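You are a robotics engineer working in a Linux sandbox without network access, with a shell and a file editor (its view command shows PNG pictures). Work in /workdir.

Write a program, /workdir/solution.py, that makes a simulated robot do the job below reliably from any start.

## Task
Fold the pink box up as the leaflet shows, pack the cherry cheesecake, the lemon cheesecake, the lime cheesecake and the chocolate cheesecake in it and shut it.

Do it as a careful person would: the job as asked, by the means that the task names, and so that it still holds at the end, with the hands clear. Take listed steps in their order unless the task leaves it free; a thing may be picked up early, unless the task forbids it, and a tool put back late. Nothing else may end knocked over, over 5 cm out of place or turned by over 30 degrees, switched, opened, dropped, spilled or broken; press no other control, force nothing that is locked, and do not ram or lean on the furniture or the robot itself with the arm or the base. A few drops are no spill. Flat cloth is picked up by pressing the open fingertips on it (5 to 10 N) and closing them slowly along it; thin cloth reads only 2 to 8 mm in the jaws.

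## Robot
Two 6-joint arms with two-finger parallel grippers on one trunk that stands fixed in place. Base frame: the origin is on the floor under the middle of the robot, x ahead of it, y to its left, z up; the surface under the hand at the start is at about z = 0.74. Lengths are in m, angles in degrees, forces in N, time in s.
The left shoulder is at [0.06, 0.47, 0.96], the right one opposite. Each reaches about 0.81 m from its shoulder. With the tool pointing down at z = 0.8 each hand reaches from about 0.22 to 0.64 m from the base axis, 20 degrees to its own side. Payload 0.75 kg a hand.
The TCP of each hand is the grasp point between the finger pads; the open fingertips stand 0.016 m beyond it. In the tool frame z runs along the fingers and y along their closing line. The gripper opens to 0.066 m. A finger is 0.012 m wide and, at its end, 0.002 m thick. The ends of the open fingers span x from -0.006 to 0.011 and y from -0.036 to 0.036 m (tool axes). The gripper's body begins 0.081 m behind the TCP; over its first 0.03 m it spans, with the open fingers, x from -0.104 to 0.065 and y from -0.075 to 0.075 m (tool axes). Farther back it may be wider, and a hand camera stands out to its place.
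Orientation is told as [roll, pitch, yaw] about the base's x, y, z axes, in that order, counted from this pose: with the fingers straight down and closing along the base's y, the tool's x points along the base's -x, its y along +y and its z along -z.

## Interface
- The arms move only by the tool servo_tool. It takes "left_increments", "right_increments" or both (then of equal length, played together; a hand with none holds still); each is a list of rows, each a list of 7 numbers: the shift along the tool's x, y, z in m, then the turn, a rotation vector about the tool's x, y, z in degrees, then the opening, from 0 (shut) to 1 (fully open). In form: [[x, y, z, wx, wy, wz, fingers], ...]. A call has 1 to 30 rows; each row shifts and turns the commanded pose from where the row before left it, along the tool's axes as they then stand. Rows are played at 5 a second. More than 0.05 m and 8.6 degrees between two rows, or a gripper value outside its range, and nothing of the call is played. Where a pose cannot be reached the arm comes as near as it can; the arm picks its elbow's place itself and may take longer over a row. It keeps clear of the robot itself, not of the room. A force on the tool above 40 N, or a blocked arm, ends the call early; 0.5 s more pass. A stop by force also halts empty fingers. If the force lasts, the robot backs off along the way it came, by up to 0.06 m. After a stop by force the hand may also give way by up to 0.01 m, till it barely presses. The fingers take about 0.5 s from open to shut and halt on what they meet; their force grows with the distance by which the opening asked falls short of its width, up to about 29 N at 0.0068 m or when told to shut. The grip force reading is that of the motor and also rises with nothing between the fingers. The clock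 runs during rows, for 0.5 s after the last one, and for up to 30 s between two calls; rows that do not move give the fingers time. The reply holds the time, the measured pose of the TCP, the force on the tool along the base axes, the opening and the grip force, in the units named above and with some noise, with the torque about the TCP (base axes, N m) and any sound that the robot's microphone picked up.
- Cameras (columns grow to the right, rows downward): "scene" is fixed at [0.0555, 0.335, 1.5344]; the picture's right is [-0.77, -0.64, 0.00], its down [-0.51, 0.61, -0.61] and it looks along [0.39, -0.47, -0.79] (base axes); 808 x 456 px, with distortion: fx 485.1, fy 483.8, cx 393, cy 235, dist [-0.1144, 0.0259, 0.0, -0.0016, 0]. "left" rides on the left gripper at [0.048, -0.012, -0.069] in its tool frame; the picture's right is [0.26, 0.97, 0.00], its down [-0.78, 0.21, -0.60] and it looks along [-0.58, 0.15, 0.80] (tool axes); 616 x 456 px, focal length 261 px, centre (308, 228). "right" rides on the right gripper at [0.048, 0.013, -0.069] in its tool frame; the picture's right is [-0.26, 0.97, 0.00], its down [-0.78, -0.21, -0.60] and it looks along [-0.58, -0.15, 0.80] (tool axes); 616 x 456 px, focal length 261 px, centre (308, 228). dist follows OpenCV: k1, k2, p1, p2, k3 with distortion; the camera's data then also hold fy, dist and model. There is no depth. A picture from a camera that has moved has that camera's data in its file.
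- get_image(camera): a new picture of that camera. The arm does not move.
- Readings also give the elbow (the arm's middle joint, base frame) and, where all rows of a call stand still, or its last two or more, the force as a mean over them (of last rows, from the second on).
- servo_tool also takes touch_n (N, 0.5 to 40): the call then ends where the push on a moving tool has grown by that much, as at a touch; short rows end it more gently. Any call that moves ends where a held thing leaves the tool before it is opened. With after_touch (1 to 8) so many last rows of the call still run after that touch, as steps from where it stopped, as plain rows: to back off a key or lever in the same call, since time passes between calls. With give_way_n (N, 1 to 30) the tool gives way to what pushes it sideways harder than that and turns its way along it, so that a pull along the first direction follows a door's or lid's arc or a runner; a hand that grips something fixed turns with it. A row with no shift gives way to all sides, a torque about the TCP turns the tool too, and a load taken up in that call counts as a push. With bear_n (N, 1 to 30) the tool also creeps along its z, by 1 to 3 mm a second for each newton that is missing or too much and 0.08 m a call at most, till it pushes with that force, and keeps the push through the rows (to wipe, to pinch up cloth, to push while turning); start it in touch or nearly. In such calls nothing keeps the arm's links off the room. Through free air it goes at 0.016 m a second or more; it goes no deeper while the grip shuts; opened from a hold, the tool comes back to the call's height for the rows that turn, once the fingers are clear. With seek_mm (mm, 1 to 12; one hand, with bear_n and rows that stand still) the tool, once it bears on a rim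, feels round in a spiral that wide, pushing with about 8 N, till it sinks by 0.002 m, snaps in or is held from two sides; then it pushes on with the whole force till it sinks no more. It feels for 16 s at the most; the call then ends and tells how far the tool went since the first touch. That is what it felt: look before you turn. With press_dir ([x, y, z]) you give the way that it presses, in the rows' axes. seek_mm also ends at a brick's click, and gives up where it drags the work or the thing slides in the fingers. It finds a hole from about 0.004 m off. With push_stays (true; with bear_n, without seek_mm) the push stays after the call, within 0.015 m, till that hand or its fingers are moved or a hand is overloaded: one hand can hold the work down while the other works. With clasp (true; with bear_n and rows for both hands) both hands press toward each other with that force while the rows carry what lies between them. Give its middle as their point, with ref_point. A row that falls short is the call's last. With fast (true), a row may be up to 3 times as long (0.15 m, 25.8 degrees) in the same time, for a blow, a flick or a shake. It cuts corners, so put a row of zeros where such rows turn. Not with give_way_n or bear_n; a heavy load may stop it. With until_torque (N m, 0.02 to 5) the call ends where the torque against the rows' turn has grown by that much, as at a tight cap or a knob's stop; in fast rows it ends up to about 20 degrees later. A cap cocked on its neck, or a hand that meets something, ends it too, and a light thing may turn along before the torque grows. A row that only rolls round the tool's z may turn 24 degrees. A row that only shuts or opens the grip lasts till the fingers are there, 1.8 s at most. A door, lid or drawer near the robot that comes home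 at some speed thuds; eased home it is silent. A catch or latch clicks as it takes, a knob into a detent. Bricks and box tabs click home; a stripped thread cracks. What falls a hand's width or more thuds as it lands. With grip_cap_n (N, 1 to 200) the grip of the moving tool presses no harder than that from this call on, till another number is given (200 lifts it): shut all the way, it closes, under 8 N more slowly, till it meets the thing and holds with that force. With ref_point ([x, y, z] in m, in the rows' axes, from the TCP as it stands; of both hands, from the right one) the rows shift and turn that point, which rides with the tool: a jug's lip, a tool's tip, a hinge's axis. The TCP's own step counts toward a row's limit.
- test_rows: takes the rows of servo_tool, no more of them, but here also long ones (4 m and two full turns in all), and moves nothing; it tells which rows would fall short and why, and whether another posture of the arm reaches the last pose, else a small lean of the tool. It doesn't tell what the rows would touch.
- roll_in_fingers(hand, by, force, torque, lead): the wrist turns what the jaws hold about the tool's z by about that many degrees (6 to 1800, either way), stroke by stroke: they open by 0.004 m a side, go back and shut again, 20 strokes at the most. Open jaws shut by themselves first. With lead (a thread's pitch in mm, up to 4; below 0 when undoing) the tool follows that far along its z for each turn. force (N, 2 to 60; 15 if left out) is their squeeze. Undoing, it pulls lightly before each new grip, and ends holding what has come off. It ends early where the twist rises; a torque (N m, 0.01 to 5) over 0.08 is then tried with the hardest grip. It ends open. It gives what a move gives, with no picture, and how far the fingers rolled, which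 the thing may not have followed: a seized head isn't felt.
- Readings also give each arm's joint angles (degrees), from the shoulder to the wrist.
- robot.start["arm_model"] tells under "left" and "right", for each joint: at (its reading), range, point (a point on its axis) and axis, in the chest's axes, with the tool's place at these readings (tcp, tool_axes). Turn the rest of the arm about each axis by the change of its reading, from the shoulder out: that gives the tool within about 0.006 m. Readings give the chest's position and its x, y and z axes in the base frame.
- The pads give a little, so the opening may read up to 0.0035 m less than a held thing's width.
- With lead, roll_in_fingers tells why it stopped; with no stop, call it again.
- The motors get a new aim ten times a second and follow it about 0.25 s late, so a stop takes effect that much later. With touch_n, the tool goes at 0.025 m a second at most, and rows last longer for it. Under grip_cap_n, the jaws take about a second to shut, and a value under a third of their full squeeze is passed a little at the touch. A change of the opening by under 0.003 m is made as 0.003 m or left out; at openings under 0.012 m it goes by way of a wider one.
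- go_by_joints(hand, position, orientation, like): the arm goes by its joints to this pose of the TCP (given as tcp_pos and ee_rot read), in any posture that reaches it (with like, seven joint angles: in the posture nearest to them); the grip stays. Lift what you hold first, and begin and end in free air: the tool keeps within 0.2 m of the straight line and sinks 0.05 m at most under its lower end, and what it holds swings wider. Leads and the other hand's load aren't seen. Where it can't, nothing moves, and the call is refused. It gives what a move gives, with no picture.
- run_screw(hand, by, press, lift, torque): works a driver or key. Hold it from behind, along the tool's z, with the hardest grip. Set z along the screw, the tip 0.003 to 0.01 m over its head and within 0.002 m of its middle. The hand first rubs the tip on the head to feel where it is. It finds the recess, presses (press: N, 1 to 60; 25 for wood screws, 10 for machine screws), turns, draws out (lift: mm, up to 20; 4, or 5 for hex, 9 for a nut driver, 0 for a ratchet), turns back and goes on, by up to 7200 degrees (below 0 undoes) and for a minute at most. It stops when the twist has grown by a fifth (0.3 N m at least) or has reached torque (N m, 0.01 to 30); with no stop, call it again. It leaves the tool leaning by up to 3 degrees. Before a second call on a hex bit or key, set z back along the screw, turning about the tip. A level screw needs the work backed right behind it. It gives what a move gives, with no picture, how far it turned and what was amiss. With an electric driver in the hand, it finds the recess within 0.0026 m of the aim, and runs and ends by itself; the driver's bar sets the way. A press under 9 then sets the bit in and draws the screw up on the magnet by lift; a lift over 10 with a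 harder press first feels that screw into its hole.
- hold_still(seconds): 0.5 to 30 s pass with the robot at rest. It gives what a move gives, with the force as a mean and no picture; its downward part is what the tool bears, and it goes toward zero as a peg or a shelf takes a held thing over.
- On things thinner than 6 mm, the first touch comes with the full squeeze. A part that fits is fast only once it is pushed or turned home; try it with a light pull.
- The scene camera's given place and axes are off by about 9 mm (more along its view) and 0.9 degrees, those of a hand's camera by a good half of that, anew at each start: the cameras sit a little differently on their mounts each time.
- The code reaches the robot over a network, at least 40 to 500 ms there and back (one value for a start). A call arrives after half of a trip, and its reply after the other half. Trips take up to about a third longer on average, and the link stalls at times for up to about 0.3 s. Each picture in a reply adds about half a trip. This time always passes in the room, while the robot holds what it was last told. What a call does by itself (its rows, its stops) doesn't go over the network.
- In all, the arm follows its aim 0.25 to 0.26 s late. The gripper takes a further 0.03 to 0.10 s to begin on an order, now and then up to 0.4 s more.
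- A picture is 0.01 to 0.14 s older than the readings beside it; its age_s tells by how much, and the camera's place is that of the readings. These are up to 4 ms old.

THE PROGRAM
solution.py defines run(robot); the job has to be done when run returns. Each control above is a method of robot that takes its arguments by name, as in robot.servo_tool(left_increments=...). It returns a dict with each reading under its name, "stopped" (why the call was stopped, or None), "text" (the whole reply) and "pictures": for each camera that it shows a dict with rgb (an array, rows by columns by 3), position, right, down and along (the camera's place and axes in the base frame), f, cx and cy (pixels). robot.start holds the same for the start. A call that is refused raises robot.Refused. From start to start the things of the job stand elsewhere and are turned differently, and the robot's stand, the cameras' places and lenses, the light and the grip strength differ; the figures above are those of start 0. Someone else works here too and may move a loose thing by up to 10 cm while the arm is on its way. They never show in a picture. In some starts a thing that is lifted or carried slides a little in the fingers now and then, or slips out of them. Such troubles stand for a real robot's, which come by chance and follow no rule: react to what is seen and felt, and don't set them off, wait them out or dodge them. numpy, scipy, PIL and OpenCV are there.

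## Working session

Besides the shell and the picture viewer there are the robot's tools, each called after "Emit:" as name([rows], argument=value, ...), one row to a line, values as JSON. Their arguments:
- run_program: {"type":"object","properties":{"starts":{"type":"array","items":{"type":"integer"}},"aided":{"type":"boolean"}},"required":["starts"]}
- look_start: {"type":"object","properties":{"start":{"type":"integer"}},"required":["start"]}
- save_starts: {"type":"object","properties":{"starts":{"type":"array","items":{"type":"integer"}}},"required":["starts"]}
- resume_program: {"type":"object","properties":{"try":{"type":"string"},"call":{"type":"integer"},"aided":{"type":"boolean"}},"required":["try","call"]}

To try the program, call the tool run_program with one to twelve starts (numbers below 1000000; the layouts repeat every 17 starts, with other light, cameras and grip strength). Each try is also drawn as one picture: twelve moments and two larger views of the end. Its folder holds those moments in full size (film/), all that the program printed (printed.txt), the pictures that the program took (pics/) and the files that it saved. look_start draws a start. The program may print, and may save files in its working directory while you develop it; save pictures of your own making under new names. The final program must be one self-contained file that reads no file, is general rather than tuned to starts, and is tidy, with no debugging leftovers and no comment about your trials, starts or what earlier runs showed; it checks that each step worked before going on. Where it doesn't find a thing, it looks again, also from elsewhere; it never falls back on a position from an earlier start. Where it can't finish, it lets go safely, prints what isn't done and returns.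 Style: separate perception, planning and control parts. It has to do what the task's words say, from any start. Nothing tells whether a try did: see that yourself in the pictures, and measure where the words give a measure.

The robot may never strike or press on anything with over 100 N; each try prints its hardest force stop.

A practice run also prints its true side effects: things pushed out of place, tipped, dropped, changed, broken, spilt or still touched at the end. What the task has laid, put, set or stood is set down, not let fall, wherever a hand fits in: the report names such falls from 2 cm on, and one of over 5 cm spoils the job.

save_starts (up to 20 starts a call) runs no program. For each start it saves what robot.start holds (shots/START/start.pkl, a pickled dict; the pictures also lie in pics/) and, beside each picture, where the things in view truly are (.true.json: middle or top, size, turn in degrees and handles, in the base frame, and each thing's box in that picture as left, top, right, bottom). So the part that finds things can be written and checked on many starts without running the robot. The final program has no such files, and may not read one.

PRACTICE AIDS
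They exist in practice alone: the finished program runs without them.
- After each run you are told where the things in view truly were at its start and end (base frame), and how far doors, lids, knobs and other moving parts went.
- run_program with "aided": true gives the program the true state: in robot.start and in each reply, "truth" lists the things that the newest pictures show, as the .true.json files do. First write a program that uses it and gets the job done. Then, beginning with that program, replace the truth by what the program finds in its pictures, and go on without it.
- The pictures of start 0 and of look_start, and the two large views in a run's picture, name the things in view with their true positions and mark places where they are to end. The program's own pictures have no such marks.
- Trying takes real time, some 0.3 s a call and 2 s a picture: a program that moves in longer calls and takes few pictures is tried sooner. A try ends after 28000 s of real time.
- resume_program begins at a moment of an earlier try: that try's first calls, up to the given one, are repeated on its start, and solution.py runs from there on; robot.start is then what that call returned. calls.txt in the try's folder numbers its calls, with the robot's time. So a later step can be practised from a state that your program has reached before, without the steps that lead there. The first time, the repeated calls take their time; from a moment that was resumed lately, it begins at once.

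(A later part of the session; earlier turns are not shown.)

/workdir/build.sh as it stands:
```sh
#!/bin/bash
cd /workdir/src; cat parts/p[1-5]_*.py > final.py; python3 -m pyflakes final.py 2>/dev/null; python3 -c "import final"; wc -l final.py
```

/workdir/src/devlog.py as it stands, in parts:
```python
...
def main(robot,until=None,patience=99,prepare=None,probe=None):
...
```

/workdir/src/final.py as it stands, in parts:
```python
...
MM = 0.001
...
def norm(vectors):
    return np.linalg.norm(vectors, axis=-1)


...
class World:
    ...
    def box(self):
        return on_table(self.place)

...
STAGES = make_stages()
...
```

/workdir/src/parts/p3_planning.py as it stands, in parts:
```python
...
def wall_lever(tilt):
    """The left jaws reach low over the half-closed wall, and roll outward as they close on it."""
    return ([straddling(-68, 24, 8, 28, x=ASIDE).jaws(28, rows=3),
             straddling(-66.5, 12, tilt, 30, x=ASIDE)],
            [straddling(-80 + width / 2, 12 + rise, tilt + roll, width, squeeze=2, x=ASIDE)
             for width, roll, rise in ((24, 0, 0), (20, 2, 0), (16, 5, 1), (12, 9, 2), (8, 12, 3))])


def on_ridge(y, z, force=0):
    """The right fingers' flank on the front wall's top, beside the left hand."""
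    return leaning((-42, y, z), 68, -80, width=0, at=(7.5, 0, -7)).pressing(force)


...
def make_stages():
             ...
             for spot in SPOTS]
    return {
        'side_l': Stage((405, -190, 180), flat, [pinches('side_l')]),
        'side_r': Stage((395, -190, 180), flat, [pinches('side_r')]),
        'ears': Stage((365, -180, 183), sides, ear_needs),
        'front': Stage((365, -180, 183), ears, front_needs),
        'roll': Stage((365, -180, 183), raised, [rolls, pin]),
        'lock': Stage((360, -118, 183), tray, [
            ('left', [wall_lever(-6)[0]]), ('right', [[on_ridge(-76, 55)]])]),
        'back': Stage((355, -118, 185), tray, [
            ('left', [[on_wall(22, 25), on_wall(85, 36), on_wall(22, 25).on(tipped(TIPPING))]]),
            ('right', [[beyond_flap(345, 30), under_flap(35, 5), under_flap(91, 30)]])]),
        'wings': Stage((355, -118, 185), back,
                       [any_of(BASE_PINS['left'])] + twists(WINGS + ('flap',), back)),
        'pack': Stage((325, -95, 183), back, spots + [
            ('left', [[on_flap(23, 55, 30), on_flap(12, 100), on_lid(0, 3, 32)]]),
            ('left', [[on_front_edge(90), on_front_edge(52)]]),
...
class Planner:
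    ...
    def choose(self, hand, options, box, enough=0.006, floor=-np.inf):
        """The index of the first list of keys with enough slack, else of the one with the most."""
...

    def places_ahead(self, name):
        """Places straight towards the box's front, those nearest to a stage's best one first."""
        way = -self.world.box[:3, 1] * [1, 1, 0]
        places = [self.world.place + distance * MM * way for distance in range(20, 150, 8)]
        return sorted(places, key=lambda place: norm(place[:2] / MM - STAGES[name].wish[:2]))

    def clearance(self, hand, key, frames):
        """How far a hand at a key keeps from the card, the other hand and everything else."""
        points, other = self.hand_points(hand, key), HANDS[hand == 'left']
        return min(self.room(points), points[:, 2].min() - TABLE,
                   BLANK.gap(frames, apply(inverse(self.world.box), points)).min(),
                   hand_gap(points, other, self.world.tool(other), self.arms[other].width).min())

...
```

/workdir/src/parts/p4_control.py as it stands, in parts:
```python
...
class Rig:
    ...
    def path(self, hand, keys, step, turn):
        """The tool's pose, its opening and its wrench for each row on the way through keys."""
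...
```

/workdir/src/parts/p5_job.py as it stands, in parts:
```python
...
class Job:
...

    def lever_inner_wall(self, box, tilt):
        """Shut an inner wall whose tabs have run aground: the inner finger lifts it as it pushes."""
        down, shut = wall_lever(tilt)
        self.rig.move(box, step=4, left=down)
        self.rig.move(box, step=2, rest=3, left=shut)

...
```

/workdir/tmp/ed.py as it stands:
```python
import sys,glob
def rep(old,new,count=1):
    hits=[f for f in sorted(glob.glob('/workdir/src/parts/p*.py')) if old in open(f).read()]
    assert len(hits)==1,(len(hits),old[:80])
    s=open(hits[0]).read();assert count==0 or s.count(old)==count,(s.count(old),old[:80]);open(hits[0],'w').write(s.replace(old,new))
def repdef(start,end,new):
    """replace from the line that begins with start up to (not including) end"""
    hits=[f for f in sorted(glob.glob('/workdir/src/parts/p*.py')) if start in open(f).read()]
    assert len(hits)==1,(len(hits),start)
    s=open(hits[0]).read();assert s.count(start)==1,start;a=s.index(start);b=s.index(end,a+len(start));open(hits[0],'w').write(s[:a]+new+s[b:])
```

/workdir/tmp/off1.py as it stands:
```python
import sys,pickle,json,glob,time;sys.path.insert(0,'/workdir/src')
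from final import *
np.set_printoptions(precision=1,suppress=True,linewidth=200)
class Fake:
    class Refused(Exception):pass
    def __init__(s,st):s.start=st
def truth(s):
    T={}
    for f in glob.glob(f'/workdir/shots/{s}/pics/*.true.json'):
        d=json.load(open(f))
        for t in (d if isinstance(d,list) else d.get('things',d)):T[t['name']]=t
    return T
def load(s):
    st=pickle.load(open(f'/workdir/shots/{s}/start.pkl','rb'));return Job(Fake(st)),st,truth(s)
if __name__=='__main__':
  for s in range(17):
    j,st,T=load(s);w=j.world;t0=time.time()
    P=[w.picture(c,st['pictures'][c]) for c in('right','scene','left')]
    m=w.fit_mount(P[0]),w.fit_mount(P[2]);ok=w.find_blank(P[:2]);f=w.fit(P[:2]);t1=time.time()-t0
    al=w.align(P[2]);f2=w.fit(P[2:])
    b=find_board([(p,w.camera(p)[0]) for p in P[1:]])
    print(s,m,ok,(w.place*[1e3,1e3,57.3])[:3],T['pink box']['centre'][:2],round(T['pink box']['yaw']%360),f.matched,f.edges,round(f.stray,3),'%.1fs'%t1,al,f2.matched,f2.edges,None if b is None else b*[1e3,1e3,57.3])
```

```bash
cd /workdir; cat > tmp/e67.py <<'EOF'
from ed import *
repdef("    def places_ahead(self, name):","    def clearance(",'''    def places_ahead(self, name):
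        """Places towards the box's front: straight on if possible, and near a stage's best one."""
        def cost(place, aside, turn):
            return norm(place[:2] / MM - STAGES[name].wish[:2]) / 10 + abs(aside) + 3 * abs(turn)

        found = []
        for ahead, aside, turn in itertools.product(range(20, 150, 8), (0, 20, -20), (0, 8, -8, 16)):
            place = self.world.place + self.world.box[:3, :3] @ [aside * MM, -ahead * MM, np.radians(turn)]
            found.append((cost(place, aside, turn), place))
        return [place for _, place in sorted(found, key=lambda entry: entry[0])]

''')
rep("('left', [wall_lever(-6)[0]]), ('right', [[on_ridge(-76, 55)]])]),","('left', [wall_lever(3)[0]]), ('right', [[on_ridge(-76, 55)]])]),")
rep('''    def lever_inner_wall(self, box, tilt):
        """Shut an inner wall whose tabs have run aground: the inner finger lifts it as it pushes."""
        down, shut = wall_lever(tilt)
''','''    def lever_inner_wall(self, box, least_tilt):
        """Shut an inner wall whose tabs have run aground: the inner finger lifts it as it pushes."""
        levers = [wall_lever(tilt) for tilt in range(least_tilt, 7, 3)]
        down, shut = levers[self.planner.choose('left', [down for down, _ in levers], box, -0.003)[0]]
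''')
EOF
cd tmp; python3 e67.py; cd ..; ./build.sh; cd tmp; time python3 t3.py "(10,14,6)" 2>&1 | cut -c1-260
```

```text
2572 final.py
10 side_l ok side_r ok ears*(410 -228 183|13) front*(320 -240 197|7) roll(365 -192 176|14) lock(350 -123 192|8) back*(385 -118 199|7) wings(325 -142 192|15) pack(295 -131 190|-6) 27s
14 side_l ok side_r(380 -226 180|15) ears ok front(350 -204 183|13) roll ok lock(346 -120 183|17) back ok wings(325 -118 192|13) pack(310 -95 183|14) 5s
6 side_l ok side_r ok ears(365 -204 183|5) front ok roll ok lock(360 -112 183|17) back ok wings ok pack(325 -95 183|11) 7s
real	0m39.259s
user	0m39.391s
sys	0m0.065s
```

```bash
cd /workdir; cat solution.py; cat build.sh; ./build.sh; wc -l src/final.py src/parts/*; cat l.sh; cat src/devlog.py
```

```text
import sys;sys.path.insert(0,'/workdir/src')
import devlog
def run(robot):devlog.main(robot,patience=3,probe='lever|lock$')
#!/bin/bash
cd /workdir/src; cat parts/p[1-5]_*.py > final.py; python3 -m pyflakes final.py 2>/dev/null; python3 -c "import final"; wc -l final.py
2572 final.py
  2572 src/final.py
   350 src/parts/p1_models.py
   631 src/parts/p2_perception.py
   628 src/parts/p3_planning.py
   270 src/parts/p4_control.py
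   693 src/parts/p5_job.py
  5144 total
#!/bin/bash
# l.sh RUN [start] : summary of all starts of a run, or the log of one
cd /workdir/runs
if [ -z "$2" ]; then for d in $(ls -d $1_* | sort -V); do echo "== $d: $(grep STEP $d/out.txt | tail -1 | cut -c1-60) // $(tail -1 $d/out.txt | cut -c1-40)"; grep -E "SETBACK|CRASH|Error|REFUSED|Not done" $d/out.txt | cut -c1-${W:-190}; done
else grep -E "${3:-.}" $1_start$2/out.txt | awk -v a=${A:-0} -v b=${B:-99999} '{c=substr($2,2)+0; if($2!~/^c[0-9]/||(c>=a&&c<=b))print}' | cut -c1-${W:-190}; fi
"""development wrapper: logs beside the final program, which itself ignores the truth"""
import os
os.environ['OMP_NUM_THREADS']='1'
import sys,pickle,glob,time,traceback,copy
import final as F
from final import *
cv2.setNumThreads(1)
try:
    import threadpoolctl;threadpoolctl.threadpool_limits(1)
except Exception:pass
SHORT={'right side':'side_r','left side':'side_l','right back ear':'back_ear_r','left back ear':'back_ear_l','right front ear':'front_ear_r','left front ear':'front_ear_l','back wall':'back','front wall':'front','inner wall':'inner','wall top':'top','lid':'lid','lid flap':'flap','right lid wing':'wing_r','left lid wing':'wing_l'}
AB=dict(side_r='sR',side_l='sL',back_ear_r='bR',back_ear_l='bL',front_ear_r='fR',front_ear_l='fL',wing_r='wR',wing_l='wL',front='F',top='T',inner='I',back='B',lid='L',flap='P')
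G=dict(t=0,calls=0,truth=[],known={},f=None)
def log(*a):
    if G['f']:print('%4.0f c%d'%(G['t'],G['calls']),*a,file=G['f'],flush=True)
def brief(o):return ' '.join(f'{AB[n]}{o[n]:.0f}' for n in AB if n in o and abs(o[n])>2.5)
def true_folds(tr):return {SHORT[t['name'][9:]]:t['now'] for t in tr if t['name'][9:] in SHORT}
def where(depth=2):
    st=[f for f in traceback.extract_stack() if f.filename.endswith('final.py')]
    st=[f for f in st if f.name not in('run','persist','move','follow','adopt','call','check','look')]
    return '.'.join(f.name for f in st[-3:])
def ints(v):return '['+' '.join('%.0f'%x for x in v)+']'
def compare(w):
    tr=G['truth'];tf=true_folds(tr);e={n:w.angle(n) for n in AB};b=[t for t in tr if t['name']=='pink box']
    s='E'+ints(w.place*[1e3,1e3,57.3])+' '+brief(e)
    if b:s+=' | T'+ints([b[0]['centre'][0]*1e3,b[0]['centre'][1]*1e3,b[0]['yaw']%360])+(' tilt%d'%b[0]['tilt'] if b[0]['tilt'] else '')
    bad={n:v for n,v in tf.items() if abs(v-e[n])>3.5}
    return s+(' OFF '+' '.join(f'{AB[n]}{v:.0f}' for n,v in bad.items()) if bad else '')
def overlay(w,p,state=None,z=1):
    state=w.state if state is None else state
    o=np.clip(p.colour[...,::-1]*1.15,0,255).astype(np.uint8);o=cv2.resize(o,None,fx=z,fy=z)
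    L=outline(p,inverse(on_table(state[w.PLACE]))@w.camera(p,state)[0],BLANK.frames(state[w.FOLDS:]))
    for uv,ou in zip(L.pixel,L.outer):cv2.circle(o,tuple(((uv+.5)*z-.5).round().astype(int).tolist()),1,(0,255,0) if ou else (255,255,0),-1)
    return o
def wrap(cls,name):
    def deco(fn):
        old=getattr(cls,name);setattr(cls,name,lambda s,*a,**k:fn(old,s,*a,**k))
    return deco
def install():
    @wrap(Rig,'call')
    def _(old,s,control,**k):
        try:r=old(s,control,**k)
        except Setback as e:log('REFUSED',e);raise
        G['calls']+=1;G['t']=r.get('t',G['t']);G['last']=r;G['lastm']=r if control!='get_image' else G.get('lastm')
        if r.get('truth') and control=='get_image':G['truth']=r['truth']
        extra=[l for l in r['text'].split('\n') if l and not l.startswith(('left_','right_','chest','t:','left joints','right joints','truth','stops so far','taken'))]
        extra=[l for l in extra if l!='taken']
        if extra:log('  !',where(),' / '.join(extra)[:260])
        return r
    @wrap(Rig,'look')
    def _(old,s,camera):
        p=old(s,camera);p.call=G['calls'];d=dict(G['last']['pictures'][camera]);d['rgb']=cv2.imencode('.png',np.asarray(d['rgb'],np.uint8))[1];p.data=d;return p
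    @wrap(Rig,'move')
    def _(old,s,*a,**k):
        try:old(s,*a,**k)
        finally:
            B=s.world.box;r=G.get('lastm') or {}
            for h in HANDS:
                if h in k and r.get(h+'_force'):log('    m',where(),h[0],'tip',ints(apply(inverse(B),apply(s.world.tool(h),TIP))*1e3),'err',ints(s.error(h)@B[:3,:3]*1e3),'F',ints(np.array(r.get(h+'_mean force',r[h+'_force']))@B[:3,:3]),'w%.1f sq%.0f'%(s.gap(h),r[h+'_grip_force']))
            if G.get('probe') and re.search(G['probe'],where()) and not sys.exc_info()[0] and not k.get('free'):
                s.call('get_image',camera='scene');log('      probe',brief(true_folds(G['truth'])))
    @wrap(World,'adopt')
    def _(old,s,fit):
        G['fit']=fit;return old(s,fit)
    def looked(old,s,pics,*a,**k):
        ps=pics if isinstance(pics,list) else [pics];before=copy.deepcopy(s);t0=time.process_time()
        ok=old(s,pics,*a,**k);f=G['fit'];n=ps[0].call
        pickle.dump((before,[(p.camera,p.call,p.joints,p.data) for p in ps],a,k,G['truth']),open(f'w{n:04d}.pkl','wb'))
        o=overlay(s,ps[0],f.state);cv2.putText(o,f'{n} {where()[-30:]} {"" if ok else "BAD"}',(5,20),0,.6,(255,255,255),2);cv2.imwrite(f'v{n:04d}.jpg',o)
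        log('  see',where(),ps[0].camera[0],'ok' if ok else 'BAD',f'{f.matched}/{f.edges} s{f.stray:.3f} c{f.cover:.0f} {time.process_time()-t0:.1f}s',compare(s));return ok
    for n in('follow','align','find_blank'):wrap(World,n)(looked)
    @wrap(World,'fit_mount')
    def _(old,s,p):
        ok=old(s,p);log('  mount',p.camera,ok,ints(s.state[s.MOUNT[p.camera]]*1e3));return ok
    @wrap(Planner,'station')
    def _(old,s,names,places,*a):
        t0=time.process_time();r=old(s,names,places,*a)
        if len(places)>1:log('  station',names,None if r[0] is None else ints(r[0]*[1e3,1e3,57.3]),'%.0f'%(r[1]*1e3),'%.1fs'%(time.process_time()-t0))
        return r
    def cakes():return ' '.join(t['name'][:3]+ints(np.array(t['centre'])*1e3)+('tilt%d'%t['tilt'] if t['tilt']>3 else '') for t in G['truth'] if t['name'].endswith('cheesecake'))
    @wrap(Job,'see_cake')
    def _(old,s,fl,*a):
        r=old(s,fl,*a);log('  cake',fl,None if r is None else ints(r*1e3),'| T',cakes());return r
    def rim(pic,cam,guess,up=None,old=F.fit_rim):
        if up is None:return old(pic,cam,guess)
        r=old(pic,cam,guess,up);log('  inhand',ints((r[0]-guess)*1e3),'share %.2f'%r[1],ints(r[0]*1e3),'| T',cakes());return r
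    F.fit_rim=rim
    @wrap(Job,'search_cakes')
    def _(old,s,*a):
        try:old(s,*a)
        finally:log('  cakes',' '.join(k[:3]+ints(v*1e3) for k,v in s.world.cakes.items()),'board',None if s.world.board is None else ints(s.world.board*[1e3,1e3,57.3]),'| T',cakes())
    def save(s,tag):
        r=s.rig.robot;s.rig.robot=None
        try:pickle.dump((s,G['step'],G['calls'],G['t']),open(f'job_c{G["calls"]:04d}_t{G["t"]:.1f}_{tag}.pkl','wb'))
        finally:s.rig.robot=r
    @wrap(Job,'persist')
    def _(old,s,title,action):
        G['step']=G['titles'].index(title);log('STEP',title,time.strftime('%X'),'cpu %.0f'%time.process_time());save(s,'step')
        if G.get('until') and title.startswith(G['until']):raise SystemExit
        def act():
            try:action()
            except Setback as e:log('SETBACK',title,':',e,'@',' '.join(f'{f.name}:{f.lineno}' for f in traceback.extract_tb(e.__traceback__) if f.filename.endswith('final.py'))[-150:]);G['setbacks']=G.get('setbacks',0)+1;raise
        return old(s,title,act)
    @wrap(Job,'recover')
    def _(old,s):
        save(s,'recover')
        if G.get('setbacks',0)>G.get('patience',99):raise SystemExit
        try:old(s)
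        except Setback as e:log('SETBACK in recover:',e,'@',' '.join(f'{f.name}:{f.lineno}' for f in traceback.extract_tb(e.__traceback__) if f.filename.endswith('final.py'))[-150:]);G['setbacks']=G.get('setbacks',0)+1;raise
def upgrade(job):
    w=job.world
    if not hasattr(w,'packed'):w.packed={};w.held=None;job.spots=list(SPOTS);job.tried=Counter();job.taken_from=None
def main(robot,until=None,patience=99,prepare=None,probe=None):
    G['probe']=probe
    G['f']=open('out.txt','w');G['until']=until;G['patience']=patience;install();F.print=lambda *a:log('PRINT',*a)
    st=robot.start;first=0;rec=False
    try:
        if st['t']>0:
            log('start t',st['t'],st['left_tcp_pos'],st['right_tcp_pos'])
            near=lambda f:abs(float(f.split('_t')[-1].split('_')[0])-st['t'])
            for f in sorted((f for f in sorted(glob.glob('/workdir/runs/*_'+os.getcwd().split('_')[-1]+'/job_*.pkl'))[::-1] if near(f)<5),key=near):
                job,first,G['calls'],G['t']=pickle.load(open(f,'rb'));rec='recover' in f
                if all(norm(job.rig.arms[h].reading[:3,3]-st[h+'_tcp_pos'])<0.003 for h in HANDS):break
            else:raise RuntimeError('no pickle')
            [a.__dict__.setdefault(k,False) for a in job.rig.arms.values() for k in('adrift','holding')];log('resumed',f);upgrade(job);job.rig.robot=robot
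        else:job=Job(robot)
        steps=job.steps();G['titles']=[t for t,_ in steps];G['step']=first
        Job.steps=(lambda old:lambda s:old(s)[first:])(Job.steps)
        for h,k in list(job.pins.items()):
            if h=='right':job.pins[h]=BASE_PINS['right'][0]
        if prepare:prepare(job)
        if rec:job.recover()
        job.run()
    except SystemExit:log('EXIT')
    except Exception:log('CRASH',traceback.format_exc())
    log('END',time.strftime('%X'),'cpu %.0f'%time.process_time())
```

```bash
cd /workdir; cat > solution.py <<'E'
import sys;sys.path.insert(0,'/workdir/src')
import devlog
def run(robot):devlog.main(robot,patience=8)
E
nproc; free -g
```

```text
2
               total        used        free      shared  buff/cache   available
Mem:               3           0           3           0           0           3
Swap:              0           0           0
```

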